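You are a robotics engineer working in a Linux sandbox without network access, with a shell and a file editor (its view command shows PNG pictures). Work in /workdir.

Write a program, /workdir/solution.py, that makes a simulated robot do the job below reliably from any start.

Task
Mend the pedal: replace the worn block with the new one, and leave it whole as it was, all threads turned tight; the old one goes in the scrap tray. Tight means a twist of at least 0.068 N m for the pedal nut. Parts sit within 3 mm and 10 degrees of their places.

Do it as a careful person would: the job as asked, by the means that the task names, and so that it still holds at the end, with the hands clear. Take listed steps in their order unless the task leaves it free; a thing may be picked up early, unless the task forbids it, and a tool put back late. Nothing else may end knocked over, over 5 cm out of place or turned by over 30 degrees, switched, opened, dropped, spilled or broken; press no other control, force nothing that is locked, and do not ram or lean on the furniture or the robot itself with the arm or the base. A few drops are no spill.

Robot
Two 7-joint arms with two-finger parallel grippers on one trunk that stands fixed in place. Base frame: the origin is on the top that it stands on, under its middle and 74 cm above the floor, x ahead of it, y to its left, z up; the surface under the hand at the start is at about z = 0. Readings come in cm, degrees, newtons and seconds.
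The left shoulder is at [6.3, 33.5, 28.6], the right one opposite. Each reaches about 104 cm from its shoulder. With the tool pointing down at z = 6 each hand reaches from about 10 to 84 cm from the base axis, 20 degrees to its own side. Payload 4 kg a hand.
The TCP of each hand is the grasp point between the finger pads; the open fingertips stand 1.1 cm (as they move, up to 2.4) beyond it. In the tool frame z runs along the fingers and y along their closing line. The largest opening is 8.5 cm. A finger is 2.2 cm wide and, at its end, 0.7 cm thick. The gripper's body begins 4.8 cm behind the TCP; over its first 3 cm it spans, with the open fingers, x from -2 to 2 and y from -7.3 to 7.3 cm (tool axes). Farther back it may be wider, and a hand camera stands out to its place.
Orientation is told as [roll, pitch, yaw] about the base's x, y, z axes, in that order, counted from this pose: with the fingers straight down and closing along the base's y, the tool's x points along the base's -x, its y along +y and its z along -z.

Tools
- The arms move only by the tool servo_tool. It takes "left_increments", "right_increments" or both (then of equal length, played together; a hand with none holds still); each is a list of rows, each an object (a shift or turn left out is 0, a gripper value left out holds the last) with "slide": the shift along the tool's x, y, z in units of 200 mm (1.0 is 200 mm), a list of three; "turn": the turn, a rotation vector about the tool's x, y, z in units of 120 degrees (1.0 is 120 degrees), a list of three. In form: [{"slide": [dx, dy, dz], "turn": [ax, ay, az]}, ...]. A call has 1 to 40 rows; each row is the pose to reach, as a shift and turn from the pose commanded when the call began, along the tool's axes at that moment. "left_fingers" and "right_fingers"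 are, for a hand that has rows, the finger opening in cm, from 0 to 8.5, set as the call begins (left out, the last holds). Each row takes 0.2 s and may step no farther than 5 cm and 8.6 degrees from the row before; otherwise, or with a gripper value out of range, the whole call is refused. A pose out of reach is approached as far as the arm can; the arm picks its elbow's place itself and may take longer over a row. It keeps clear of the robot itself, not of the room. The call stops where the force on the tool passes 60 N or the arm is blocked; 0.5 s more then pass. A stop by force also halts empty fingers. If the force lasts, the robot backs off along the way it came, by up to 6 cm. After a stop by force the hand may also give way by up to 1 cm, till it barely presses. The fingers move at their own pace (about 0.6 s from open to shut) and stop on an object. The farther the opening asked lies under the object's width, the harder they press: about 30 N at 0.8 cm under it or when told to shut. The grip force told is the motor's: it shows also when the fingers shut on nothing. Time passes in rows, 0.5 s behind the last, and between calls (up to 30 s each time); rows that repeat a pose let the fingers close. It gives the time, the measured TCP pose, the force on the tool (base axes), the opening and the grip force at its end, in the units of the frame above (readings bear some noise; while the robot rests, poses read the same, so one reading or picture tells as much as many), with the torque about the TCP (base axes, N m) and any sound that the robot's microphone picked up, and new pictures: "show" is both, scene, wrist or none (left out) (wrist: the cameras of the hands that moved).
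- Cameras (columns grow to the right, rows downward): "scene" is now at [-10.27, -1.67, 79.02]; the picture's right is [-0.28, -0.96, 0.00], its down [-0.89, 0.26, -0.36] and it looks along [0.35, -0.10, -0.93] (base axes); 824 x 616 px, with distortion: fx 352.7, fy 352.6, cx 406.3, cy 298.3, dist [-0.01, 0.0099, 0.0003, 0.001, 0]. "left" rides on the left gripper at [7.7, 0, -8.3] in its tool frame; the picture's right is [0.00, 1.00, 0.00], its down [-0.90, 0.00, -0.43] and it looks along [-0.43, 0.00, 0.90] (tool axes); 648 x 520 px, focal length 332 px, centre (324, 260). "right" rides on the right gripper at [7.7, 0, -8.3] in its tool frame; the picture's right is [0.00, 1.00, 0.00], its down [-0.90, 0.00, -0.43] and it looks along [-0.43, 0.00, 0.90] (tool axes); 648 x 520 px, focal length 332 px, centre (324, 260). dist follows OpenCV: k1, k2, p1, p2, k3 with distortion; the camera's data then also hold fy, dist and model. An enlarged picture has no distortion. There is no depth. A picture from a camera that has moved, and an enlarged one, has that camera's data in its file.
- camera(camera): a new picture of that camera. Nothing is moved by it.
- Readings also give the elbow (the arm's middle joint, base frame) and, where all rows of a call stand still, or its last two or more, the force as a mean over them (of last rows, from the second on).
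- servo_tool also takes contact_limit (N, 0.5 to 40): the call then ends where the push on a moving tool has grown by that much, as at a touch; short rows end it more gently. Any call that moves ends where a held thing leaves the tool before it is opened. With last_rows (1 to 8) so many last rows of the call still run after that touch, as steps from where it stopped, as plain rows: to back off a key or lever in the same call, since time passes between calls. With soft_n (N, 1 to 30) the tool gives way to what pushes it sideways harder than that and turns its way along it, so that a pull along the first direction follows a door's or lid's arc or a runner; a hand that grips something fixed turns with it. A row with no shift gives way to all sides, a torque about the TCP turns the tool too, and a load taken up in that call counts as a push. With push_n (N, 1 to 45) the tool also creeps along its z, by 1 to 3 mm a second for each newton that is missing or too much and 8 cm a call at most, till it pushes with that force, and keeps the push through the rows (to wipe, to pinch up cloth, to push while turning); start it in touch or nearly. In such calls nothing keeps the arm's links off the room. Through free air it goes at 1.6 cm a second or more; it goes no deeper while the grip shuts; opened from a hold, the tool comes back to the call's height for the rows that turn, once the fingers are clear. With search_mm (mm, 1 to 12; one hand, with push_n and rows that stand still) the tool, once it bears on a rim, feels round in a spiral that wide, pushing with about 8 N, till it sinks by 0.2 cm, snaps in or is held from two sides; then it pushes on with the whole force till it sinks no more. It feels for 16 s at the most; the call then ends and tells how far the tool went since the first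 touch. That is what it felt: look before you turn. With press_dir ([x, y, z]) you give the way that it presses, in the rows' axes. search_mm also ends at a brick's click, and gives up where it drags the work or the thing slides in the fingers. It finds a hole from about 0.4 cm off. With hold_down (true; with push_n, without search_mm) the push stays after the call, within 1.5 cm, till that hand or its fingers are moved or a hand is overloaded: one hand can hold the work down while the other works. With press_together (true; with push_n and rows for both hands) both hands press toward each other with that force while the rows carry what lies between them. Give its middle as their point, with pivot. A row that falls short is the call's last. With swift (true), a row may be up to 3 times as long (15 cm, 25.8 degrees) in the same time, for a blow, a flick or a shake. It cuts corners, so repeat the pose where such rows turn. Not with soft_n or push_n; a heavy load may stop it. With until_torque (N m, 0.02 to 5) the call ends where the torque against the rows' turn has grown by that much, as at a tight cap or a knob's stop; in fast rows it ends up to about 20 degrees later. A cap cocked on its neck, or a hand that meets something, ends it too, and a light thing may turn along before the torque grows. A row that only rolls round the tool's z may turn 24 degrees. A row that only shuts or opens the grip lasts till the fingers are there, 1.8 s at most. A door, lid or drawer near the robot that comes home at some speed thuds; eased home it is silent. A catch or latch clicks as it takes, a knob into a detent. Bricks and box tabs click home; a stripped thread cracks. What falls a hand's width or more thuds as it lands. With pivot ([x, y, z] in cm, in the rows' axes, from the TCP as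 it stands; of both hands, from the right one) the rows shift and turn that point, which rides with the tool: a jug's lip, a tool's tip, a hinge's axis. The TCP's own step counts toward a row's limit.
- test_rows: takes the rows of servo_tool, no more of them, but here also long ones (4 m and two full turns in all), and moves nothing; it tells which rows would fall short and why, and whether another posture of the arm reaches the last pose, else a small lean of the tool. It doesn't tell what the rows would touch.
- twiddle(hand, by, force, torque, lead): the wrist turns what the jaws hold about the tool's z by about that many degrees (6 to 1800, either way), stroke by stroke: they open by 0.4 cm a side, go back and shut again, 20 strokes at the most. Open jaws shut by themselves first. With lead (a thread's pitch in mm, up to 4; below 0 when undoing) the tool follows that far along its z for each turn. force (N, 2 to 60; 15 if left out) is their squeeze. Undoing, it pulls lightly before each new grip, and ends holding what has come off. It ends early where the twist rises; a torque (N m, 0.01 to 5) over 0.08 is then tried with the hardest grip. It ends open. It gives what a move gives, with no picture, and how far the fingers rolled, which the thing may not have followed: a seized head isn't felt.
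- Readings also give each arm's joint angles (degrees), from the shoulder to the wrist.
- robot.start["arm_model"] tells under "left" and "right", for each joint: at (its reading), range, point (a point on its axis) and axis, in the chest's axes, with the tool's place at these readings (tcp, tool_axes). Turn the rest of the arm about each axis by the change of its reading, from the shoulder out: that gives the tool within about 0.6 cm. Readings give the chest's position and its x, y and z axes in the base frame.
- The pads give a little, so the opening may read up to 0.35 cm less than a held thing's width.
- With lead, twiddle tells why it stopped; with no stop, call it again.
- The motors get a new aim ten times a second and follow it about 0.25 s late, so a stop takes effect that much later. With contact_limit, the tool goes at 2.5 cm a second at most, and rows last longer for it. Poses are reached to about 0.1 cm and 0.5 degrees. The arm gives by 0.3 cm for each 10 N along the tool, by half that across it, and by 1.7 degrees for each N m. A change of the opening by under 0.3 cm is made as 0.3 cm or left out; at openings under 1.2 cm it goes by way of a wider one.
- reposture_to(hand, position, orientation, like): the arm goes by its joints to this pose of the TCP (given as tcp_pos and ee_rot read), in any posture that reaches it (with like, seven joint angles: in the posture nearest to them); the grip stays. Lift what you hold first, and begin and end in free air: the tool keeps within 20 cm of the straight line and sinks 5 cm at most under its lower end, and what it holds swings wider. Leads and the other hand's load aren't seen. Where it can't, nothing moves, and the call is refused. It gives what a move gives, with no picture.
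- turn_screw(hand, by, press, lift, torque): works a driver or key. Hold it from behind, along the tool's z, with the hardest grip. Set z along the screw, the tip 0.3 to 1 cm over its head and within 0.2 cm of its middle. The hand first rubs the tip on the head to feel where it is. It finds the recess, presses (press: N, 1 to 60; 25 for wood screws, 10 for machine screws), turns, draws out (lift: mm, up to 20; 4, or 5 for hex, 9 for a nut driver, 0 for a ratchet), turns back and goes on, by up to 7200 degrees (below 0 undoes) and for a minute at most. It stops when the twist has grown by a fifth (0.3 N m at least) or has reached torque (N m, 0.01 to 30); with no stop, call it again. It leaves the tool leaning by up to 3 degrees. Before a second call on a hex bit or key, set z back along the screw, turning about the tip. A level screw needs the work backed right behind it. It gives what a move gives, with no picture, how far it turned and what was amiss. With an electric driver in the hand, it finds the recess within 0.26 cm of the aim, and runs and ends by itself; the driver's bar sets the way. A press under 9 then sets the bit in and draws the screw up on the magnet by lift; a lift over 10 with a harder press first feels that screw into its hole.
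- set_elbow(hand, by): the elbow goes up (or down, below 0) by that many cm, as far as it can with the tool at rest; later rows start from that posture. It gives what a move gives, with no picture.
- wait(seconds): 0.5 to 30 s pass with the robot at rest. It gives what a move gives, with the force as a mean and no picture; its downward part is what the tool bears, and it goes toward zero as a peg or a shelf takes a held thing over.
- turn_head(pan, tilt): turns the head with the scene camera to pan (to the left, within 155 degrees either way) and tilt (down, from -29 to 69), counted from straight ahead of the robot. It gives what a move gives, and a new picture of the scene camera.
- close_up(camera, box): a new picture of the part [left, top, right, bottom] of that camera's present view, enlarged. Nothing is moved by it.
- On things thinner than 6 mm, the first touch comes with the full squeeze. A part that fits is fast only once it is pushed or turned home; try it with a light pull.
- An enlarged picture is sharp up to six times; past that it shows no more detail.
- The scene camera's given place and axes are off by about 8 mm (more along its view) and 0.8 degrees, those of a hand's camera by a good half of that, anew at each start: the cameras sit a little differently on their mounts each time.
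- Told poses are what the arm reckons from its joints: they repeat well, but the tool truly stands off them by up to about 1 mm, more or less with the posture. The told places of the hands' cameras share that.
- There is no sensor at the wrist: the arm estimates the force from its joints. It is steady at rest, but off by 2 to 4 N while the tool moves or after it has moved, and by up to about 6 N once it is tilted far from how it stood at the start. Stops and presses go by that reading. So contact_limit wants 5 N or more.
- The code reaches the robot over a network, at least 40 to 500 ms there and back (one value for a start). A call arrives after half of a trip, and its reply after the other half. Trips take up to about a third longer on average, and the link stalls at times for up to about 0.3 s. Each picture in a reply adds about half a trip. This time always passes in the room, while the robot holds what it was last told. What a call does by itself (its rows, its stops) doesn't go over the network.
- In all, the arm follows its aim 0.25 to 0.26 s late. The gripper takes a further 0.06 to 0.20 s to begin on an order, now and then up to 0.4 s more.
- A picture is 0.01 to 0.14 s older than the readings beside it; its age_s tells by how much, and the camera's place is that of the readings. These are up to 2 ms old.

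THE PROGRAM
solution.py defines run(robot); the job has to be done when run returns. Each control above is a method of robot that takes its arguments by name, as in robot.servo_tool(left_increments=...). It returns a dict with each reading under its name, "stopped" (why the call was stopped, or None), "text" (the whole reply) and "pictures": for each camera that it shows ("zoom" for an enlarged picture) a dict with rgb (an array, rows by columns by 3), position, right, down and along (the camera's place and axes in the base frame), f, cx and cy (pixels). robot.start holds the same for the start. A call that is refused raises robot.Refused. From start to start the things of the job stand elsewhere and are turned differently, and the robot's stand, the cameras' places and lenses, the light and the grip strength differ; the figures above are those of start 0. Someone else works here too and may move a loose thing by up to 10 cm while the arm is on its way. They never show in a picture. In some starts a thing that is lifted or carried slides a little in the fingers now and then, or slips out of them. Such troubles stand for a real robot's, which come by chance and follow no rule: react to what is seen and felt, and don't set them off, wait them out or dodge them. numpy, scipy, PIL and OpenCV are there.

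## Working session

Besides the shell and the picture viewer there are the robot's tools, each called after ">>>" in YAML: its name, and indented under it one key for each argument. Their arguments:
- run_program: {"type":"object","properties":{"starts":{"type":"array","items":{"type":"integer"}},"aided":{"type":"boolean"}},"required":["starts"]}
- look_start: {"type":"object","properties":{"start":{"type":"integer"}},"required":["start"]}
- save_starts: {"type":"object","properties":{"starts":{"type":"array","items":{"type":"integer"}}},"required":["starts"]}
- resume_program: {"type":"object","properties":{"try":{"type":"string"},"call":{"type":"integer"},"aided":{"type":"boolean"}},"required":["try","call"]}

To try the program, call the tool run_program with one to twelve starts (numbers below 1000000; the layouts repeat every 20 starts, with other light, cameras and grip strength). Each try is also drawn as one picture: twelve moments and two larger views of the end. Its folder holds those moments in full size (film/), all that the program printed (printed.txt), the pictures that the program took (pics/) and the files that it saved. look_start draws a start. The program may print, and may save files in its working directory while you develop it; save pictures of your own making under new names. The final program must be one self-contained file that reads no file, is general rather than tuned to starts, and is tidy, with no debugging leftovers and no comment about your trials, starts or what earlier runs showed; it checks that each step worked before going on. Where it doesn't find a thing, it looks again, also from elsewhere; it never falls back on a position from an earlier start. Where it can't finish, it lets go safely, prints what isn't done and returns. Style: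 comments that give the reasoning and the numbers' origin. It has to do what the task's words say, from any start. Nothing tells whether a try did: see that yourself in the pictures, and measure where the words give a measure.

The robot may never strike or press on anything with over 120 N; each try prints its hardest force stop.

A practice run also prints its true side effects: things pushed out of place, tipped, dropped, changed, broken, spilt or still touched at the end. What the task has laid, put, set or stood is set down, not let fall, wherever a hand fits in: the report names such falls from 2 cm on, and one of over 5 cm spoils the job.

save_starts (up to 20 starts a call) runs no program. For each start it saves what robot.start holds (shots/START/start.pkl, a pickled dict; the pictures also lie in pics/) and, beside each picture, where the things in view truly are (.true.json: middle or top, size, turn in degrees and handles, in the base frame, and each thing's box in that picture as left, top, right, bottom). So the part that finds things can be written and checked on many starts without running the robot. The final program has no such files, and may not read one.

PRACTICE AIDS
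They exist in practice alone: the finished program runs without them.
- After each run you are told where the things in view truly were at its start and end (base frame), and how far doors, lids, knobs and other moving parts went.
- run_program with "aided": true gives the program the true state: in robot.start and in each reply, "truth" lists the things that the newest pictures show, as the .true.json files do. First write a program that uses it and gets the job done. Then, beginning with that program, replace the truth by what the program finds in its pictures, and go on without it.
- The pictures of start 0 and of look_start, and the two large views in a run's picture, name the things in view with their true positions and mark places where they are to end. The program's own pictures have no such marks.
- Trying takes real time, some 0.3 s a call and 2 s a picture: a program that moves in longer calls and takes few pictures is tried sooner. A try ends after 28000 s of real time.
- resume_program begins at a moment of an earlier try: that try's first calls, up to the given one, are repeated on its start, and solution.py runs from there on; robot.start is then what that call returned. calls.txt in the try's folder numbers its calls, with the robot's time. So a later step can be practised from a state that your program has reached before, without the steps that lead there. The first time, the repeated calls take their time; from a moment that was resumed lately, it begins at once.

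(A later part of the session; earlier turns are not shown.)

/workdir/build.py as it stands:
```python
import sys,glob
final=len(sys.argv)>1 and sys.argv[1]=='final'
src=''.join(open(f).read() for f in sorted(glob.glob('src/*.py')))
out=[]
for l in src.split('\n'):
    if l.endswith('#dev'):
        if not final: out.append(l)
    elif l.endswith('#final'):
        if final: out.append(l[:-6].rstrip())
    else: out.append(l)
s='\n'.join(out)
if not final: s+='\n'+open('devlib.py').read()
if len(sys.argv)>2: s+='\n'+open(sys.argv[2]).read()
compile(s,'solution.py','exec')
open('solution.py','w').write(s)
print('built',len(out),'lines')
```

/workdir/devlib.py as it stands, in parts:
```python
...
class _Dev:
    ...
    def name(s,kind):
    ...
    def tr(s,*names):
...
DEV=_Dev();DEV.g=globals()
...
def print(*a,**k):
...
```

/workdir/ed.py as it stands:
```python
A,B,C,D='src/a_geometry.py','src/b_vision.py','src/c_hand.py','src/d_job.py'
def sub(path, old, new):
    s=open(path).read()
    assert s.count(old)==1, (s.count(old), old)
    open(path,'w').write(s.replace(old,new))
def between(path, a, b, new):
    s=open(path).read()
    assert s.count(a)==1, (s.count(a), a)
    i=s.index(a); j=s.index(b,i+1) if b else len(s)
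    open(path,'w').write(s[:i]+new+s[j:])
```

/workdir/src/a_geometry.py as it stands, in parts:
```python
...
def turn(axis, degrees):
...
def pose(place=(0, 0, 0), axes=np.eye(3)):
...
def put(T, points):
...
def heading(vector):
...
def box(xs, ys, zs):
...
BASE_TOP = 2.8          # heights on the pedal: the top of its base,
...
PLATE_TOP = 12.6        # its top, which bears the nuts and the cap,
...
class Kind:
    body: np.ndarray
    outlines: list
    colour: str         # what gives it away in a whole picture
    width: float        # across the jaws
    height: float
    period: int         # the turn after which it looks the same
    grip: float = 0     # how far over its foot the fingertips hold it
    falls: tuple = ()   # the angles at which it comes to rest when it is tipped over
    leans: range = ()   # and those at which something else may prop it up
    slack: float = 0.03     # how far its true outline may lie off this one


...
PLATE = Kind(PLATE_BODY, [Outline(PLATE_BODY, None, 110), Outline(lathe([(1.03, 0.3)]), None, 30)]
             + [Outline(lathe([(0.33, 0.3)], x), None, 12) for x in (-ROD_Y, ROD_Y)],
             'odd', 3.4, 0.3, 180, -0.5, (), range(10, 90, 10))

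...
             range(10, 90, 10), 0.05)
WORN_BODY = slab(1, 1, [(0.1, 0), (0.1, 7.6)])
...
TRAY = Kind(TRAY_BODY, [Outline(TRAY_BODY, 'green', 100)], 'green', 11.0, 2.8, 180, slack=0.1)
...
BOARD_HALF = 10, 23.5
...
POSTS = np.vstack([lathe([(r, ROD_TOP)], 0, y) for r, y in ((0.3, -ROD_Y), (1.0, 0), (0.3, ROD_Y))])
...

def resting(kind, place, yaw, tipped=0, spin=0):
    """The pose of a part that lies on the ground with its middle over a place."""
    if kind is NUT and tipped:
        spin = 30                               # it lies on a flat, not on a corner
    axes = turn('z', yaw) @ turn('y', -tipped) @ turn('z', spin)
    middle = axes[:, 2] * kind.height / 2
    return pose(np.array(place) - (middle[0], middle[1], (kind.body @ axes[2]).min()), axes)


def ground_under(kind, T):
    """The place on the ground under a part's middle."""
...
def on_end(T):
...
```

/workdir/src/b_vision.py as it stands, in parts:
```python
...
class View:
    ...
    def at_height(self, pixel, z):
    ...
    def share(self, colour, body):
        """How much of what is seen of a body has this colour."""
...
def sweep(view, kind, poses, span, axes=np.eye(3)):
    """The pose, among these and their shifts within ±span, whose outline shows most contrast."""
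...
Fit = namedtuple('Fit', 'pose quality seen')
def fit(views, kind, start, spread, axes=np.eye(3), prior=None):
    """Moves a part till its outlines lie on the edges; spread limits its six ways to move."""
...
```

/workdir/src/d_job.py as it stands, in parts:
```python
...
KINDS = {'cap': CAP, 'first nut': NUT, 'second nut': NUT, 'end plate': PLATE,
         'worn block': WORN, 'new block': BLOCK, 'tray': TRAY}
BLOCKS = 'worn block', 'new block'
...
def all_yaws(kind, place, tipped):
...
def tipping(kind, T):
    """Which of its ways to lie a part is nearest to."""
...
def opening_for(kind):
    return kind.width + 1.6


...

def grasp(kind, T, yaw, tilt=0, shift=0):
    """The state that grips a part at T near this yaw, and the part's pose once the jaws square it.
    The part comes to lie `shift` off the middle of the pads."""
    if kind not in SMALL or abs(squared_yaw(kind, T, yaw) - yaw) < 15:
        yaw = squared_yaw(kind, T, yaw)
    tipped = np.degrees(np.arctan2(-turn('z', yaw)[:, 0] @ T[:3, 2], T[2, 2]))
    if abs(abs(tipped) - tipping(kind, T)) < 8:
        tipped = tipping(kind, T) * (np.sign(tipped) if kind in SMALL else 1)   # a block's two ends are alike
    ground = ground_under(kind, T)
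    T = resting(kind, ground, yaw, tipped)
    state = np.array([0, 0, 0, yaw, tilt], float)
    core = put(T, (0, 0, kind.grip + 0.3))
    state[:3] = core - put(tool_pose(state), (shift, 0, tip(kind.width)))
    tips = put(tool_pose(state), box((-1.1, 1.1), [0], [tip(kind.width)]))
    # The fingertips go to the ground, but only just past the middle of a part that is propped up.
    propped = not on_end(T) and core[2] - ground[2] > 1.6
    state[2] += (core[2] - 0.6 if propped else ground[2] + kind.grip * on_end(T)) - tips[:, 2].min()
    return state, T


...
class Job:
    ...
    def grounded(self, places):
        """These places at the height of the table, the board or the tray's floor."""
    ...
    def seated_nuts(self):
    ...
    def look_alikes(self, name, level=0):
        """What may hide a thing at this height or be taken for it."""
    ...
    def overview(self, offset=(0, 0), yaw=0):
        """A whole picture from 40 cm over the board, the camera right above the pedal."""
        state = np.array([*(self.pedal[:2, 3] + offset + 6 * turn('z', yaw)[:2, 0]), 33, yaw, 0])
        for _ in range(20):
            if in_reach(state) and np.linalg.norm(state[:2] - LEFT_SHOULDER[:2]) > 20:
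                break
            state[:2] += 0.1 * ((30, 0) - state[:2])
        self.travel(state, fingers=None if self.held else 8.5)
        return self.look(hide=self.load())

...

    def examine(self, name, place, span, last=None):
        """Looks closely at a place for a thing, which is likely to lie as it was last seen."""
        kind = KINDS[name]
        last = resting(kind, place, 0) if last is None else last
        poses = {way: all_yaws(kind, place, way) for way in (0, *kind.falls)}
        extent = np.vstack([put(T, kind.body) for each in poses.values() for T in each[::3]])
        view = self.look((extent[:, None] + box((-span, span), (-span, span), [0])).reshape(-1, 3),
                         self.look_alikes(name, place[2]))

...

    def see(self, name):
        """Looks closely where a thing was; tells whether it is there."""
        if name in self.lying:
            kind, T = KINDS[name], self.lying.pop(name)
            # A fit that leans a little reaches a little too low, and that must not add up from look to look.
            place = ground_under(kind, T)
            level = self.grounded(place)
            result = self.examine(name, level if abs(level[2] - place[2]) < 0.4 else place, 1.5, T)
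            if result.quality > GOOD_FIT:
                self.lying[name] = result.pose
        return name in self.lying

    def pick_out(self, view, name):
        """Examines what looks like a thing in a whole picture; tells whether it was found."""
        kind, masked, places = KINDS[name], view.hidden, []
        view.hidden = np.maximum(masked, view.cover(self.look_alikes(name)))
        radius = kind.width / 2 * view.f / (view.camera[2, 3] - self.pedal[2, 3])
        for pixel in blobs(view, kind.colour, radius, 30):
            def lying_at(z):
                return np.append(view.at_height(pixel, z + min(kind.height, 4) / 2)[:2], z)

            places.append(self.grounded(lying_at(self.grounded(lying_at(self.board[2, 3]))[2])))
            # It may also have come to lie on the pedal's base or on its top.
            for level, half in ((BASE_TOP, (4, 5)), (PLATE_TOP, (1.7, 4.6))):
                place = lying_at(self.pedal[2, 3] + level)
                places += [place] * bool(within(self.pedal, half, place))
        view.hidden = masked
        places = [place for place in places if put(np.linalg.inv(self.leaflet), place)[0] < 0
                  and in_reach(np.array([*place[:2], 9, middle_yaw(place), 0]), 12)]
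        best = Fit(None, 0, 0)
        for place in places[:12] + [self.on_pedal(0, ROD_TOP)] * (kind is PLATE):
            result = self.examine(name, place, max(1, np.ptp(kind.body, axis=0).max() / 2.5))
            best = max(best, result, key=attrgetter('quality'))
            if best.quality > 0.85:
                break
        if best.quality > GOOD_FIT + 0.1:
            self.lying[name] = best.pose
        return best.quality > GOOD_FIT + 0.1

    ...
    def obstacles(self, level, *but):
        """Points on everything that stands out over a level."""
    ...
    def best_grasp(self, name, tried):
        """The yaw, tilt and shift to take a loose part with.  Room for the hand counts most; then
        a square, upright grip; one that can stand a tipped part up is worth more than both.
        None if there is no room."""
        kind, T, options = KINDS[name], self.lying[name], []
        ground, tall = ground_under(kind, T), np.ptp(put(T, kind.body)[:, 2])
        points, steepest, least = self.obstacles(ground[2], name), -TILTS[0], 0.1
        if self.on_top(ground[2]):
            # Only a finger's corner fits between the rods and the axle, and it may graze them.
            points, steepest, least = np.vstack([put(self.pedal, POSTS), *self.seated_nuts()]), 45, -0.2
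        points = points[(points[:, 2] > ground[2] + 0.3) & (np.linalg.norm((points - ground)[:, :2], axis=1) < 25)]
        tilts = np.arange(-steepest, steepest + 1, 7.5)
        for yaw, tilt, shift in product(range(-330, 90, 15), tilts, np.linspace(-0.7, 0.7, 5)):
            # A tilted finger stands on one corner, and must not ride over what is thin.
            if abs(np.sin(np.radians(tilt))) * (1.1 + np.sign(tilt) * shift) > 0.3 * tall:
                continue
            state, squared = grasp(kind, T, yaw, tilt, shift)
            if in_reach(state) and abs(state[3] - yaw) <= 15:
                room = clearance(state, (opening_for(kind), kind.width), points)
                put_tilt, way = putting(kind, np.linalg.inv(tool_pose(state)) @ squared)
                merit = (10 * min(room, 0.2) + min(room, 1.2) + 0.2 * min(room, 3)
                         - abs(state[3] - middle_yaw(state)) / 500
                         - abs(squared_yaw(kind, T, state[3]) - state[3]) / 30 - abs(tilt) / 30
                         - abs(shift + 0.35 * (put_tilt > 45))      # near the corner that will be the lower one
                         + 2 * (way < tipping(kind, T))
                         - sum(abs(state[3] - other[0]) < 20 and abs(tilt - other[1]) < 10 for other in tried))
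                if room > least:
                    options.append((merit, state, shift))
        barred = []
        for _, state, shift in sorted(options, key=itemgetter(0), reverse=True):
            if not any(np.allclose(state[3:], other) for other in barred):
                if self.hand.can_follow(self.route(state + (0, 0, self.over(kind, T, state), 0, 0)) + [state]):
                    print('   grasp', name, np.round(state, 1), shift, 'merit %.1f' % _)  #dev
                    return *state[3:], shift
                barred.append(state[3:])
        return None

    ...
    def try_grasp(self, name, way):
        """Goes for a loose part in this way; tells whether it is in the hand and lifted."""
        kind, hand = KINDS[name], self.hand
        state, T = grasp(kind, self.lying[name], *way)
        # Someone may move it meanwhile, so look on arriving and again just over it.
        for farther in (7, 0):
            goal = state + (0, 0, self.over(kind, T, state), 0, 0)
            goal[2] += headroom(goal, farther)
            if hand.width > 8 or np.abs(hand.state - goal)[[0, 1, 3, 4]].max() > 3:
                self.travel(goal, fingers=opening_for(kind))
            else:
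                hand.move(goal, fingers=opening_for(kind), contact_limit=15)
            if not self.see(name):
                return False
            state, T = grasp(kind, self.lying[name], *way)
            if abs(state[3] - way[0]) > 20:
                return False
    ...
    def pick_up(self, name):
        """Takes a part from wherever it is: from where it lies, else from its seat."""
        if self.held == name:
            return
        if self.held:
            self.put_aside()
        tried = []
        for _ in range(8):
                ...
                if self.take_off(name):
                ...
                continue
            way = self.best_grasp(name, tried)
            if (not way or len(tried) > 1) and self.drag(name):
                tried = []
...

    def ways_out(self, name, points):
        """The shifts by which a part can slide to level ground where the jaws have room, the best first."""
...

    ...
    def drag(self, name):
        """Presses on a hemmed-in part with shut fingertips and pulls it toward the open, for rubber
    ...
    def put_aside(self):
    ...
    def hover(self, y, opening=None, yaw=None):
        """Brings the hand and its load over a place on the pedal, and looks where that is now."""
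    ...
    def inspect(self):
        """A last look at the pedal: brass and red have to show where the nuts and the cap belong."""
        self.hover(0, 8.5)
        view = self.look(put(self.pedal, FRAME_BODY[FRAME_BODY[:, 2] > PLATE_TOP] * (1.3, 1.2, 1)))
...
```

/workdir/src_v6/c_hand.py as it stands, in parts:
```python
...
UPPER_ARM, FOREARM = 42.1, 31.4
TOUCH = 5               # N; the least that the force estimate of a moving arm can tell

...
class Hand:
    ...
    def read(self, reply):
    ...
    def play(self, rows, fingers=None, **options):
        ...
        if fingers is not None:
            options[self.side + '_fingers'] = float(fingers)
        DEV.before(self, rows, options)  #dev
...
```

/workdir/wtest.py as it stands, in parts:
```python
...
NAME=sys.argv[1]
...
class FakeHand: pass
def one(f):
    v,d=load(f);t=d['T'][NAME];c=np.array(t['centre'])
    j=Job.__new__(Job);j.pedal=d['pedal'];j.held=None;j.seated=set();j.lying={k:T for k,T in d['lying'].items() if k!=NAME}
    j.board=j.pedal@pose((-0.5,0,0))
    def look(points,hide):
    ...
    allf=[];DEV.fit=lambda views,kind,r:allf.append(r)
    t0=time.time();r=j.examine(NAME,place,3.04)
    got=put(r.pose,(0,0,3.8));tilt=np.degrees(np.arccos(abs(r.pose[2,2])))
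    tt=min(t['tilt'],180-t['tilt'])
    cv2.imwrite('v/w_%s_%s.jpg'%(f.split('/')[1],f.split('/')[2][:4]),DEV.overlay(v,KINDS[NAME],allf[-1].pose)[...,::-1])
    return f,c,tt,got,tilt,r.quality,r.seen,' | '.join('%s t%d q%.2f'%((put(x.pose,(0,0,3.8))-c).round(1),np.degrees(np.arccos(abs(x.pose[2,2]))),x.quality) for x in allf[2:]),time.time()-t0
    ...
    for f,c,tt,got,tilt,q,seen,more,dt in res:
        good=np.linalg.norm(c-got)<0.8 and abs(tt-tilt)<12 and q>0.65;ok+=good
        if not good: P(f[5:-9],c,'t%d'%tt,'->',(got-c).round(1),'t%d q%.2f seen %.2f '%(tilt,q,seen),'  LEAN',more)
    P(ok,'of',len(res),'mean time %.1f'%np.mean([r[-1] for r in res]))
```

```bash
cd /workdir && cat > /tmp/e.py <<'EOF'
from ed import *
between(D,"    def examine(self, name, place","    def see(self, name):",'''    def doubt(self, view, name, T):
        """How much speaks against a thing being at T, on the scale of a fit's quality."""
        kind = KINDS[name]
        if kind is PLATE:                       # seen edge-on, it would fit any straight edge
            sight = view.camera[:3, 3] - T[:3, 3]
            return abs(T[:3, 2] @ sight) < 0.55 * np.linalg.norm(sight)
        if name not in BLOCKS:
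            return 0
        # A block's outline is a plain box, which other edges suggest too, and which hardly tells how
        # it leans.  But nothing can run through a block, and something has to bear it.
        ground = ground_under(kind, T)
        local = put(np.linalg.inv(T), self.obstacles(ground[2] - 0.8, name))
        gap = (abs(local - (0, 0, 3.8)) - (1.1, 1.1, 3.8)).max(1).min()
        flat = 0.15 > abs(T[2, 2]) or abs(T[2, 2]) > 0.99
        afloat = gap > 0.6 and not (flat and abs(ground[2] - self.grounded(ground)[2]) < 1)
        return 0.3 * (gap < -0.5 or afloat) + (view.share(kind.outlines[0].colour, put(T, kind.body)) < 0.5)

    def examine(self, name, place, span, last=None):
        """Looks closely at a place for a thing, which is likely to lie as it was last seen."""
        kind = KINDS[name]
        poses = {way: all_yaws(kind, place, way) for way in (0, *kind.falls)}
        extent = np.vstack([put(T, kind.body) for each in poses.values() for T in each[::3]])
        view = self.look((extent[:, None] + box((-span, span), (-span, span), [0])).reshape(-1, 3),
                         self.look_alikes(name, place[2]))

        def merit(starts, spread, bonus):
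            result = fit([view], kind, sweep(view, kind, starts, (span, span, 0)), spread)
            if name in BLOCKS: print('         doubt %.2f' % self.doubt(view, name, result.pose))  #dev
            return (result.quality + bonus - self.doubt(view, name, result.pose)) * (result.seen > 0.3), result

        usual = 0 if last is None else tipping(kind, last)
        fits = [merit(each, (1, 1, 0.05, 3, 3, 10), 0.1 * (way == usual)) for way, each in poses.items()]
        if kind.leans and max(fits, key=itemgetter(0))[0] < 0.85:
            # With so many more poses to choose from, a leaning one has to fit clearly better.
            leaning = [[resting(kind, place, yaw, way, spin) for yaw, spin in product(range(0, 360, 20), kind.spins)]
                       for way in kind.leans]
            leaning += [[last]] * (last is not None)
            if name not in BLOCKS:
                leaning = [[T for each in leaning for T in each if not self.doubt(view, name, T)]]
            fits += [merit(each, (1, 1, 0.7, 10, 10, 10), -0.15 * (name not in BLOCKS)) for each in leaning]
        print('      truth', DEV.tr(name.split()[-1]))  #dev
        best, result = max(fits, key=itemgetter(0))
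        return result._replace(quality=min(best, result.quality))

''')
sub(A,"""    slack: float = 0.03 ""","""    spins: tuple = (0,)     # how it may be turned about its own axis then
    slack: float = 0.03 """)
sub(A,"'odd', 3.4, 0.3, 180, -0.5, (), range(10, 90, 10))","'odd', 3.4, 0.3, 180, -0.5, (), range(10, 90, 10), (0, 90))")
sub(A,"range(10, 90, 10), 0.05)","range(20, 90, 10), (0, 30, 60), 0.05)")
EOF
python3 /tmp/e.py && python3 - <<'EOF'
s=open('wtest.py').read()
s=s.replace("j.seated=set();","j.seated=set();j.seats={'worn block':(-3.3,4.7)};j.leaflet=j.pedal@pose((25,0,-0.9));")
s=s.replace("r=j.examine(NAME,place,3.04)","""r=j.examine(NAME,place,3.04)
    if r.quality<=0.85:
        r=max(r,j.examine(NAME,np.append(v.at_height(px,j.board[2,3]+4.8)[:2],j.board[2,3]+2.8)+(0.5,-0.5,0),3.04),key=lambda r:r.quality)""")
s=s.replace("KINDS[NAME],allf[-1].pose","KINDS[NAME],r.pose").replace(",'  LEAN',more)",")")
s=s.replace("np.linalg.norm(c-got)<0.8 and abs(tt-tilt)<12","np.linalg.norm(c-got)<1.1 and abs(tt-tilt)<20")
open('wtest.py','w').write(s)
EOF
time python3 wtest.py 'worn block' 044,045,046,047
```

```text
044_start16/k043 [29.8 -6.9  3.9] t58 -> [-0.4  2.5  2.7] t29 q0.68 seen 0.65 
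045_start11/k066 [22.8  0.2  5.9] t74 -> [ 0.  -0.3 -1.2] t88 q0.87 seen 0.66 
045_start8/k115 [34.3 -6.4  4.1] t56 -> [-0.1  0.9  1.5] t74 q0.68 seen 0.75 
045_start8/k120 [34.3 -6.4  4.1] t56 -> [-0.1  0.2  0.4] t84 q0.68 seen 0.80 
045_start8/k121 [34.3 -6.4  4.1] t56 -> [-0.1  0.1 -0.2] t82 q0.74 seen 0.87 
046_start11/k083 [23.3  1.2  4.7] t36 -> [ 0.1  0.5 -0.2] t46 q0.55 seen 0.53 
046_start11/k089 [23.3  1.2  4.7] t36 -> [-0.1 -0.3 -0. ] t3 q0.52 seen 0.90 
046_start11/k095 [23.3  1.2  4.7] t36 -> [ 0.   0.5 -0.1] t47 q0.53 seen 0.52 
046_start13/k061 [ 28.9 -10.3   3.8] t71 -> [ 0.3 -0.9 -2. ] t87 q0.69 seen 0.90 
046_start13/k111 [30.1 -1.4  3.6] t64 -> [-0.1  1.   2.6] t56 q0.83 seen 0.80 
046_start16/k134 [ 21.8 -10.8   3.8] t62 -> [-0.   0.5  1.1] t88 q0.74 seen 0.68 
046_start16/k141 [ 21.8 -10.8   3.7] t62 -> [0.  0.5 1.1] t89 q0.79 seen 0.68 
046_start16/k146 [ 21.8 -10.8   3.7] t62 -> [0.3 0.6 1.2] t84 q0.75 seen 0.67 
046_start16/k159 [ 21.8 -10.8   3.7] t62 -> [0.  0.5 1.2] t89 q0.69 seen 0.67 
046_start5/k037 [23.8 -8.3  4.2] t65 -> [ 0.  -0.1 -0. ] t64 q0.61 seen 0.80 
046_start8/k123 [28.  -5.7  3.8] t65 -> [-0.2 -0.2  3.7] t1 q0.62 seen 0.90 
046_start8/k136 [25.7 -5.5  3.6] t69 -> [-0.5 -0.1 -1.5] t81 q0.69 seen 0.80 
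046_start8/k137 [25.7 -5.5  3.6] t69 -> [-0.5 -0.1 -1.6] t80 q0.75 seen 0.80 
047_start110/k043 [23.  -8.3  5.1] t0 -> [ 0.6  1.3 -2.6] t89 q0.34 seen 0.55 
047_start111/k043 [23.  -8.4  5.1] t0 -> [ 2.3 -3.3 -1. ] t43 q0.47 seen 0.57 
047_start112/k043 [28.1 -3.4  5.1] t0 -> [ 3.4  1.5 -0.2] t63 q0.52 seen 0.56 
047_start113/k043 [28.  -8.4  5.1] t0 -> [ 0.7 -2.7  1.4] t67 q0.51 seen 0.51 
047_start114/k043 [23.  -3.4  5.1] t0 -> [1.6 3.6 2.5] t46 q0.48 seen 0.56 
047_start115/k043 [ 28.2 -13.5   5.1] t0 -> [ 0.8 -1.8 -0.3] t48 q0.56 seen 0.63 
047_start116/k043 [ 25.4 -16.    5.1] t0 -> [-0.4  2.6  2.3] t20 q0.72 seen 0.72 
047_start117/k043 [26.  -9.9  5.1] t0 -> [1.4 1.3 0.1] t2 q0.57 seen 0.75 
047_start118/k043 [23.1 -3.3  5.1] t0 -> [-1.5  3.3  2.2] t51 q0.51 seen 0.57 
047_start119/k043 [28.  -8.4  5.1] t0 -> [-1.   2.5  0.8] t72 q0.39 seen 0.57 
047_start130/k061 [22.9  1.7  5. ] t29 -> [ 0.  -0.3  1.5] t26 q0.90 seen 0.51 
047_start131/k043 [23.  -8.3  5.1] t0 -> [1.7 2.6 2.1] t65 q0.33 seen 0.54 
57 of 87 mean time 3.1
real	2m22.565s
user	4m36.118s
sys	0m1.496s
```

```bash
cd /workdir && cat > /tmp/e.py <<'EOF'
from ed import *
between(D,"        # A block's outline is a plain box","    def examine(self",'''        # A block's outline is a plain box, which other edges suggest too, and which hardly tells how it
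        # leans.  But nothing can run through a block, and it has to be borne on both sides of its middle.
        local = put(np.linalg.inv(T), self.obstacles(-1, name)) - (0, 0, 3.8)
        gaps = (abs(local) - (1.1, 1.1, 3.8)).max(1)
        ends = put(T, [(0, 0, 0), (0, 0, 7.6)])
        down = ends[:, 2] - self.grounded(ends)[:, 2] < 1.9
        borne = np.append(local[gaps < 0.6, 2], np.array([-3.8, 3.8])[down])
        steady = down.any() and abs(T[2, 2]) > 0.99 or np.any(borne < 0.7) and np.any(borne > -0.7)
        filled = view.share(kind.outlines[0].colour, put(T, kind.body)) > 0.5
        return 0.3 * (gaps.min() < -0.5 or not steady) + (not filled)

''')
sub(D,'''def grasp(kind, T, yaw, tilt=0, shift=0):
    """The state that grips a part at T near this yaw, and the part's pose once the jaws square it.
    The part comes to lie `shift` off the middle of the pads."""''','''def grasp(kind, T, yaw, tilt=0, shift=0, lower=0):
    """The state that grips a part at T near this yaw, and the part's pose once the jaws square it.
    The part comes to lie `shift` off the middle of the pads, and is held `lower` than usual."""''')
sub(D,"core = put(T, (0, 0, kind.grip + 0.3))","core = put(T, (0, 0, kind.grip + 0.3 - lower))")
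sub(D,'''"""The yaw, tilt and shift to take a loose part with.  Room for the hand counts most; then
        a square, upright grip; one that can stand a tipped part up is worth more than both.
        None if there is no room."""''','''"""The way to take a loose part, as grasp() wants it.  Room for the hand counts most; then
        a square, upright grip; one that can stand a tipped part up is worth more than both.
        None if there is no room."""''')
sub(D,"""        points = points[(points[:, 2] > ground[2] + 0.3) & (np.linalg.norm((points - ground)[:, :2], axis=1) < 25)]
        tilts = np.arange(-steepest, steepest + 1, 7.5)
        for yaw, tilt, shift in product(range(-330, 90, 15), tilts, np.linspace(-0.7, 0.7, 5)):
""","""        points = points[np.linalg.norm((points - ground)[:, :2], axis=1) < 25]
        tilts = np.arange(-steepest, steepest + 1, 7.5)
        lowers = (0, 2, 4) if name in BLOCKS and not on_end(T) else (0,)
        for yaw, tilt, shift, lower in product(range(-330, 90, 15), tilts, np.linspace(-0.7, 0.7, 5), lowers):
""")
sub(D,"""            points, steepest, least = np.vstack([put(self.pedal, POSTS), *self.seated_nuts()]), 45, -0.2
""","""            points, steepest, least = np.vstack([put(self.pedal, POSTS), *self.seated_nuts()]), 45, -0.2
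            points = points[points[:, 2] > ground[2] + 0.3]
""")
sub(D,"state, squared = grasp(kind, T, yaw, tilt, shift)","state, squared = grasp(kind, T, yaw, tilt, shift, lower)")
sub(D,"""                         + 2 * (way < tipping(kind, T))
""","""                         + 2 * (way < tipping(kind, T)) - lower / 4
""")
sub(D,"options.append((merit, state, shift))","options.append((merit, state, shift, lower))")
sub(D,"for _, state, shift in sorted(options","for _, state, shift, lower in sorted(options")
sub(D,"np.round(state, 1), shift, 'merit","np.round(state, 1), shift, lower, 'merit")
sub(D,"return *state[3:], shift\n","return *state[3:], shift, lower\n")
sub(D,"""    return kind.width + 1.6
""","""    return min(kind.width + 1.6, WIDEST)
""")
sub(C,"""TOUCH = 5 ""","""WIDEST = 8.5            # the fingers' opening
TOUCH = 5 """)
sub(C,"options[self.side + '_fingers'] = float(fingers)","options[self.side + '_fingers'] = float(min(fingers, WIDEST))")
sub(D,"fingers=None if self.held else 8.5)","fingers=None if self.held else WIDEST)")
sub(D,"self.hover(0, 8.5)","self.hover(0, WIDEST)")
sub(D,"if hand.width > 8 or np.abs(hand.state - goal)","if np.abs(hand.state - goal)")
sub(D,"if (not way or len(tried) > 1) and self.drag(name):","if (not way or len(tried) > 1) and (self.move_by_ends(name) or self.drag(name)):")
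sub(D,"    def ways_out(self",'''    def move_by_ends(self, name):
        """Carries a lying block into the open by its ends, which takes no room at its sides.
        Tells whether there was room for that; the block then has to be looked for."""
        T, laid = self.lying[name], name + ' by its ends'
        if name not in BLOCKS or abs(T[2, 2]) > 0.2:
            return False
        del self.lying[name]
        self.lying[laid] = resting(KINDS[laid], ground_under(KINDS[name], T), heading(T[:3, 2]) + 90)
        try:
            way = self.best_grasp(laid, [])
            if not way:
                self.lying[name] = T
            elif self.try_grasp(laid, way):
                self.put_aside()
        finally:
            self.lying.pop(laid, None)
        return bool(way)

    def ways_out(self''')
sub(D,"""'new block': BLOCK, 'tray': TRAY}""","""'new block': BLOCK, 'tray': TRAY,
         'worn block by its ends': laid_across(WORN), 'new block by its ends': laid_across(BLOCK)}""")
sub(A,"def resting(kind,",'''def laid_across(block):
    """A block that lies along the jaws' closing line, as a kind of its own."""
    body = put(pose((0, block.height / 2, -block.body[:, 1].min()), turn('x', 90)), block.body)
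    return Kind(body, [block.outlines[0]._replace(points=body)], block.colour, block.height, block.width, 180,
                slack=block.slack)


def resting(kind,''')
sub(D,"""            for level, half in ((BASE_TOP, (4, 5)), (PLATE_TOP, (1.7, 4.6))):
""","""            for level, half in ((BASE_TOP, BOARD_HALF if name in BLOCKS else (4, 5)), (PLATE_TOP, (1.7, 4.6))):
""")
sub(D,"""            # It may also have come to lie on the pedal's base or on its top.
""","""            # It may also lie on the pedal's base or top; a block may bridge to the tray, which is as high.
""")
sub(D,"""        places = [place for place in places if put(np.linalg.inv(self.leaflet), place)[0] < 0
""","""        places = [place for place in places if place[0] > 4 and put(np.linalg.inv(self.leaflet), place)[0] < 0
""")
sub(D,"""        best = Fit(None, 0, 0)
""","""        best = Fit(None, 0, 0)
""")
EOF
python3 /tmp/e.py && python3 wtest.py 'worn block' 044,045,046 && (echo "SEED=1; COUNT=5"; cat drop_worn.py) > /tmp/x.py && python3 build.py dev /tmp/x.py
```

```text
044_start11/k079 [ 20.8 -20.4   1.2] t90 -> [ 2.3  3.1 -0.2] t88 q0.45 seen 0.80 
044_start16/k043 [29.8 -6.9  3.9] t58 -> [1.5 3.3 3.6] t0 q0.47 seen 0.64 
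045_start11/k063 [22.8  0.2  5.9] t74 -> [ 0.  -0.9 -2.8] t79 q0.78 seen 0.72 
045_start11/k066 [22.8  0.2  5.9] t74 -> [ 0.  -0.3 -1.2] t88 q0.87 seen 0.66 
045_start11/k070 [22.9  0.1  5.9] t74 -> [ 0.  -0.9 -2.8] t79 q0.72 seen 0.75 
045_start8/k115 [34.3 -6.4  4.1] t56 -> [ 0.1 -0.1 -2. ] t89 q0.68 seen 0.83 
045_start8/k120 [34.3 -6.4  4.1] t56 -> [-0.1  0.2  0.4] t84 q0.68 seen 0.80 
045_start8/k121 [34.3 -6.4  4.1] t56 -> [-0.1  0.1 -0.2] t82 q0.74 seen 0.87 
046_start11/k083 [23.3  1.2  4.7] t36 -> [ 0.1  0.5 -0.2] t46 q0.55 seen 0.53 
046_start11/k089 [23.3  1.2  4.7] t36 -> [-0.1 -0.3 -0. ] t3 q0.52 seen 0.90 
046_start11/k095 [23.3  1.2  4.7] t36 -> [ 0.   0.5 -0.1] t47 q0.53 seen 0.52 
046_start13/k061 [ 28.9 -10.3   3.8] t71 -> [ 0.3 -0.9 -2. ] t87 q0.69 seen 0.90 
046_start13/k111 [30.1 -1.4  3.6] t64 -> [ 0.2 -0.2 -1.5] t88 q0.70 seen 0.80 
046_start16/k037 [ 21.4 -10.9   3.9] t60 -> [0.  0.3 0.3] t58 q0.63 seen 0.79 
046_start16/k134 [ 21.8 -10.8   3.8] t62 -> [-0.   0.5  1.1] t88 q0.74 seen 0.68 
046_start16/k141 [ 21.8 -10.8   3.7] t62 -> [0.  0.5 1.1] t89 q0.79 seen 0.68 
046_start16/k146 [ 21.8 -10.8   3.7] t62 -> [0.3 0.6 1.2] t84 q0.75 seen 0.67 
046_start16/k159 [ 21.8 -10.8   3.7] t62 -> [-0.1 -0.  -1.5] t87 q0.68 seen 0.68 
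046_start5/k037 [23.8 -8.3  4.2] t65 -> [ 0.  -0.1 -0. ] t64 q0.61 seen 0.80 
046_start8/k105 [32.9 -5.6  5.7] t75 -> [-0.9 -1.9 -1. ] t3 q0.40 seen 0.90 
046_start8/k123 [28.  -5.7  3.8] t65 -> [0.  0.4 0.9] t88 q0.61 seen 0.82 
046_start8/k136 [25.7 -5.5  3.6] t69 -> [-0.5 -0.1 -1.5] t81 q0.69 seen 0.80 
046_start8/k137 [25.7 -5.5  3.6] t69 -> [-0.5 -0.1 -1.6] t80 q0.75 seen 0.80 
50 of 73 mean time 3.2
built 1802 lines
```

```bash
cd /workdir && wc -l src/*.py solution.py && cat drop_worn.py && cat rep.sh rep2.sh && cat build.py
```

```text
   191 src/a_geometry.py
   215 src/b_vision.py
   227 src/c_hand.py
  1170 src/d_job.py
  1931 solution.py
  3734 total
def run(robot):
    job = Job(robot); hand = job.hand; name = 'worn block'
    job.spot_pedal(); job.park_left_hand(); job.calibrate()
    rng = np.random.default_rng(int(abs(robot.start['right_tcp_pos'][0]) * 100) + SEED)
    try:
        for each in ('cap', 'first nut', 'second nut', 'end plate'): job.persist(job.strip, each)
        for trial in range(COUNT):
            job.survey(); job.persist(lambda name: job.pick_up(name) or True, name)
            place, yaw = job.spot_in_tray()
            seat = job.on_pedal(job.seats[name][0], PEDAL_TOP + 0.8)
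            share = rng.choice([0, 0.1, 0.2, 0.4, 0.6, 0.8])
            state = np.array([*(seat[:2] + share * (place - seat)[:2] + rng.normal(0, 0.3, 2)), seat[2], job.work_yaw() + share * (yaw - job.work_yaw()), 0])
            state[2] += job.hang(state) + 1.2 * (share > 0) - (rng.uniform(0, 6) if share == 1 else 0)
            try:
                job.travel(state)
                way = (place - seat) * (1, 1, 0); way *= rng.choice([0, 3, 3]) / np.linalg.norm(way) * (share < 1)
                job.hold_nothing()
                hand.play(hand.rows_for([state + (*(way * k), 0, 0) for k in (0.5, 1, 2, 2)]), KINDS[name].width + 0.5)
            except Dropped: job.hold_nothing()
            job.fallen.add(name); hand.rest(); hand.rest()
            DEV.got(robot.camera(camera='scene'))
            print('INJECT %d share %.2f ->' % (trial, share), DEV.tr('worn'), '| pedal', job.pedal[:2, 3].round(1))
            n = len(job.used); job.persist(job.scrap, name)
            print('INJECT scrapped', 'SET DOWN' if len(job.used) > n else 'LEFT', DEV.tr('worn', 'tray'), round(hand.reply['clock']))
            if len(job.used) == n: break
        job.overview()
        print('The pedal is fine')
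    except (Failed, robot.Refused) as failure:
        DEV.trouble(); print('Stopped', failure); job.give_up(); DEV.fail()
#!/bin/bash
# notable lines of a run
for d in runs/$1_start*; do echo "== $d: $(grep -c 'fit#' $d/log.txt) fits; $(tail -1 $d/calls.txt)"; grep -E 'SLID|DROPPED|STOP|SHORT|unreachable|searched|TROUBLE|Stopped|Not done|mended|Error|untangled|DRAG |INJECT' $d/log.txt | cut -c1-${2:-170} | head -${3:-25}; done
#!/bin/bash
for d in runs/$1_start*; do echo "== ${d#runs/}: $(tail -1 $d/calls.txt)"; grep -E 'SLID |MOVED|DROPPED|STOP |SHORT|searched|TROUBLE|Stopped|Not done|Error|DRAG ' $d/log.txt | grep -v 'SLID.* t0 -> .* t[012] at\|FALSE' | cut -c1-${2:-130} | head -${3:-12}; done
import sys,glob
final=len(sys.argv)>1 and sys.argv[1]=='final'
src=''.join(open(f).read() for f in sorted(glob.glob('src/*.py')))
out=[]
for l in src.split('\n'):
    if l.endswith('#dev'):
        if not final: out.append(l)
    elif l.endswith('#final'):
        if final: out.append(l[:-6].rstrip())
    else: out.append(l)
s='\n'.join(out)
if not final: s+='\n'+open('devlib.py').read()
if len(sys.argv)>2: s+='\n'+open(sys.argv[2]).read()
compile(s,'solution.py','exec')
open('solution.py','w').write(s)
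print('built',len(out),'lines')
```

```bash
cd /workdir && cat src/a_geometry.py
```

```text
"""Mend the pedal with the right hand: cap, nuts and end plate off, blocks swapped, all back on.

Every place comes from the cameras: the outline of a part's known shape is fitted to the edges
in a picture.  Heights are then settled by touch.  Lengths are in cm and angles in degrees.
"""
from collections import namedtuple
from contextlib import suppress
from dataclasses import dataclass, replace
from functools import cache
from itertools import product
from operator import attrgetter, itemgetter

import cv2
import numpy as np
from scipy.spatial import ConvexHull, cKDTree
from scipy.spatial.transform import Rotation


class Failed(Exception):
    """A step did not work."""


class Dropped(Failed):
    """The held part has left the fingers."""


# ------------------------------------------------------------------------------- poses and shapes

def turn(axis, degrees):
    return Rotation.from_euler(axis, degrees, degrees=True).as_matrix()


def pose(place=(0, 0, 0), axes=np.eye(3)):
    T = np.eye(4)
    T[:3, :3], T[:3, 3] = axes, place
    return T


def put(T, points):
    return np.asarray(points, float) @ T[:3, :3].T + T[:3, 3]


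def nudged(T, change, axes=np.eye(3)):
    """T shifted by change[:3] and turned about its own origin by change[3:], along these axes."""
    spin = Rotation.from_rotvec(axes @ change[3:], degrees=True).as_matrix()
    return pose(T[:3, 3] + axes @ change[:3], spin @ T[:3, :3])


def heading(vector):
    return np.degrees(np.arctan2(vector[1], vector[0]))


def nearest(angle, to, period):
    """The angle that equals this one up to whole periods and lies nearest to another."""
    return angle + period * np.round((to - angle) / period)


def lathe(profile, x=0.0, y=0.0, sides=36):
    """Points of an upright round body, from its (radius, height) pairs."""
    angles = np.arange(sides) * 2 * np.pi / sides
    return np.array([(x + r * np.cos(a), y + r * np.sin(a), z) for r, z in profile for a in angles])


def box(xs, ys, zs):
    return np.array(list(product(xs, ys, zs)), float)


def slab(x, y, profile):
    """A body with rounded upright edges: a lathed profile at each of the corners (±x, ±y)."""
    return np.vstack([lathe(profile, a, b, 12) for a in (-x, x) for b in (-y, y)])


# The parts' measures, taken from close pictures of them.  Each has its origin in the middle of
# its foot; the pedal and its end plate are long in y.
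ROD_Y = 3.3             # the rods stand this far from the axle
BASE_TOP = 2.8          # heights on the pedal: the top of its base,
BLOCK_SEAT = 4.7        # the blocks' feet,
PLATE_SEAT = 12.3       # the underside of the end plate,
PLATE_TOP = 12.6        # its top, which bears the nuts and the cap,
ROD_TOP = 13.3          # the ends of the rods and of the axle,
PEDAL_TOP = 14.0        # and the top of the cap
BOARD_TOP = 0.9         # over the table
TRAY_FLOOR = 0.4
PITCH = 0.1             # M6

# An outline is the rim of a convex set of points as the camera sees it.  Inside it the picture
# has the named colour (None: any colour that differs from the outside); the bodies in "behind"
# belong to the same thing and may hide it.  A hole shows only from the side that it faces (±z).
Outline = namedtuple('Outline', 'points colour samples behind facing', defaults=((), 0))


@dataclass(eq=False)
class Kind:
    body: np.ndarray
    outlines: list
    colour: str         # what gives it away in a whole picture
    width: float        # across the jaws
    height: float
    period: int         # the turn after which it looks the same
    grip: float = 0     # how far over its foot the fingertips hold it
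    falls: tuple = ()   # the angles at which it comes to rest when it is tipped over
    leans: range = ()   # and those at which something else may prop it up
    spins: tuple = (0,)     # how it may be turned about its own axis then
    slack: float = 0.03     # how far its true outline may lie off this one


CAP_BODY = lathe([(1.3, 0), (1.3, 1.0), (1.16, 1.23), (0.6, 1.36), (0.1, 1.4)])
CAP = Kind(CAP_BODY, [Outline(CAP_BODY, 'red', 60), Outline(lathe([(1.02, 0)]), None, 30, facing=-1)],
           'red', 2.6, 1.4, 5, 0.15, (90, 180), range(15, 180, 15))

NUT_BODY = np.vstack([lathe([(0.577, 0), (0.577, 0.5)], sides=6),
                      lathe([(0.46 * np.cos(e), 0.67 + 0.46 * np.sin(e))
                             for e in np.radians(range(0, 91, 15))], sides=24)])
NUT = Kind(NUT_BODY, [Outline(NUT_BODY, 'brass', 48)], 'brass', 1.0, 1.13, 60, 0, (90,), range(20, 180, 20))

# The plate is gripped across its middle, so here it lies with its length along the tool's x.
# It is so thin that the fingertips reach past it where they can.
PLATE_BODY = np.vstack([lathe([(1.3, 0), (1.3, 0.3)], x) for x in (-ROD_Y, ROD_Y)]
                       + [box([0], (-1.7, 1.7), (0, 0.3))])
PLATE = Kind(PLATE_BODY, [Outline(PLATE_BODY, None, 110), Outline(lathe([(1.03, 0.3)]), None, 30)]
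             + [Outline(lathe([(0.33, 0.3)], x), None, 12) for x in (-ROD_Y, ROD_Y)],
             'odd', 3.4, 0.3, 180, -0.5, (), range(10, 90, 10), (0, 90))

BORES = [Outline(lathe([(0.33, z)]), None, 14, facing=way) for z, way in ((0, -1), (7.6, 1))]
BLOCK_BODY = np.vstack([slab(1.025, 1.025, [(0.1, 0), (0.1, 7.6)]),                 # the core and its tread
                        box((-1.2, 1.2), (-0.85, 0.85), (0.25, 7.35)), box((-0.85, 0.85), (-1.2, 1.2), (0.25, 7.35))])
BLOCK = Kind(BLOCK_BODY, [Outline(BLOCK_BODY, 'rubber', 110), *BORES], 'rubber', 2.3, 7.6, 90, 5.6, (90,),
             range(20, 90, 10), (0, 30, 60), 0.05)
WORN_BODY = slab(1, 1, [(0.1, 0), (0.1, 7.6)])
WORN = replace(BLOCK, body=WORN_BODY, outlines=[Outline(WORN_BODY, 'grey', 110), *BORES], colour='faded')

TRAY_BODY = slab(4.82, 4.38, [(0.9, 0), (1.1, 2.8)])
TRAY = Kind(TRAY_BODY, [Outline(TRAY_BODY, 'green', 100)], 'green', 11.0, 2.8, 180, slack=0.1)
TRAY_INSIDE = 5.5, 5.0

BOARD_HALF = 10, 23.5
BOARD_BODY = box((-10, 10), (-23.5, 23.5), (-BOARD_TOP, 0))
BOARD = Kind(BOARD_BODY, [Outline(BOARD_BODY, None, 200)], 'wood', 20, BOARD_TOP, 180)

# The leaflet is an A3 sheet that leans back by 20 degrees.  Only its foot is in the pictures.
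LEAFLET_FACE = put(pose(axes=turn('y', 20)), box([0], np.linspace(-21, 21, 29), np.arange(0, 29)))
LEAFLET = Kind(LEAFLET_FACE, [Outline(LEAFLET_FACE[LEAFLET_FACE[:, 2] < 8], 'pale', 200)], 'pale', 42, 26.5, 360)

BASE_BODY = slab(3.8, 4.8, [(0.2 * np.cos(e), 1.4 + np.sign(e) * 1.2 + 0.2 * np.sin(e))
                            for e in np.radians((-60, -30, -1, 1, 30, 60, 90))])
BASE_SIDES = ([box([x], (-5, 5), (0, BASE_TOP)) for x in (-4, 4)]
              + [box((-4, 4), [y], (0, BASE_TOP)) for y in (-5, 5)])
FRAME_BODY = slab(0.4, ROD_Y, [(1.3, 4.2), (1.3, PEDAL_TOP)])
# With a block off, the frame is the lower plate, a bare rod (here at +y), and the axle with the other block.
OPEN_FRAME = [slab(0.4, ROD_Y, [(1.3, 4.2), (1.3, BLOCK_SEAT)]), lathe([(0.3, 4.2), (0.3, ROD_TOP)], 0, ROD_Y),
              np.vstack([FRAME_BODY[FRAME_BODY[:, 1] < 0], lathe([(1.1, 4.2), (1.1, ROD_TOP)])])]
POSTS = np.vstack([lathe([(r, ROD_TOP)], 0, y) for r, y in ((0.3, -ROD_Y), (1.0, 0), (0.3, ROD_Y))])
PEDAL = Kind(np.vstack([BASE_BODY, FRAME_BODY]), [Outline(BASE_BODY, 'blue', 140, [FRAME_BODY])],
             'blue', 8.0, PEDAL_TOP, 180)

# While the pedal is whole, the cap and the plate give marks 10 cm nearer to the camera than the
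# base.  Marks at two depths tell a camera that is shifted from one that is turned.
SEATED_CAP = Outline(CAP_BODY + (0, 0, PLATE_TOP), 'red', 60)
SEATED_PLATE = Outline(put(pose((0, 0, PLATE_SEAT), turn('z', 90)), PLATE_BODY), None, 100,
                       [SEATED_CAP.points] + [NUT_BODY + (0, y, PLATE_TOP) for y in (-ROD_Y, ROD_Y)])
CAPPED_PEDAL = replace(PEDAL, outlines=PEDAL.outlines + [SEATED_CAP], colour='red')


def laid_across(block):
    """A block that lies along the jaws' closing line, as a kind of its own."""
    body = put(pose((0, block.height / 2, -block.body[:, 1].min()), turn('x', 90)), block.body)
    return Kind(body, [block.outlines[0]._replace(points=body)], block.colour, block.height, block.width, 180,
                slack=block.slack)


def resting(kind, place, yaw, tipped=0, spin=0):
    """The pose of a part that lies on the ground with its middle over a place."""
    if kind is NUT and tipped:
        spin = 30                               # it lies on a flat, not on a corner
    axes = turn('z', yaw) @ turn('y', -tipped) @ turn('z', spin)
    middle = axes[:, 2] * kind.height / 2
    return pose(np.array(place) - (middle[0], middle[1], (kind.body @ axes[2]).min()), axes)


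def ground_under(kind, T):
    """The place on the ground under a part's middle."""
    return np.append(put(T, (0, 0, kind.height / 2))[:2], put(T, kind.body)[:, 2].min())


def within(T, half, points):
    """Whether points lie over a rectangle with these half sides round T."""
    return np.all(abs(put(np.linalg.inv(T), points)[..., :2]) < half, axis=-1)


def on_end(T):
    return abs(T[2, 2]) > 0.85
```

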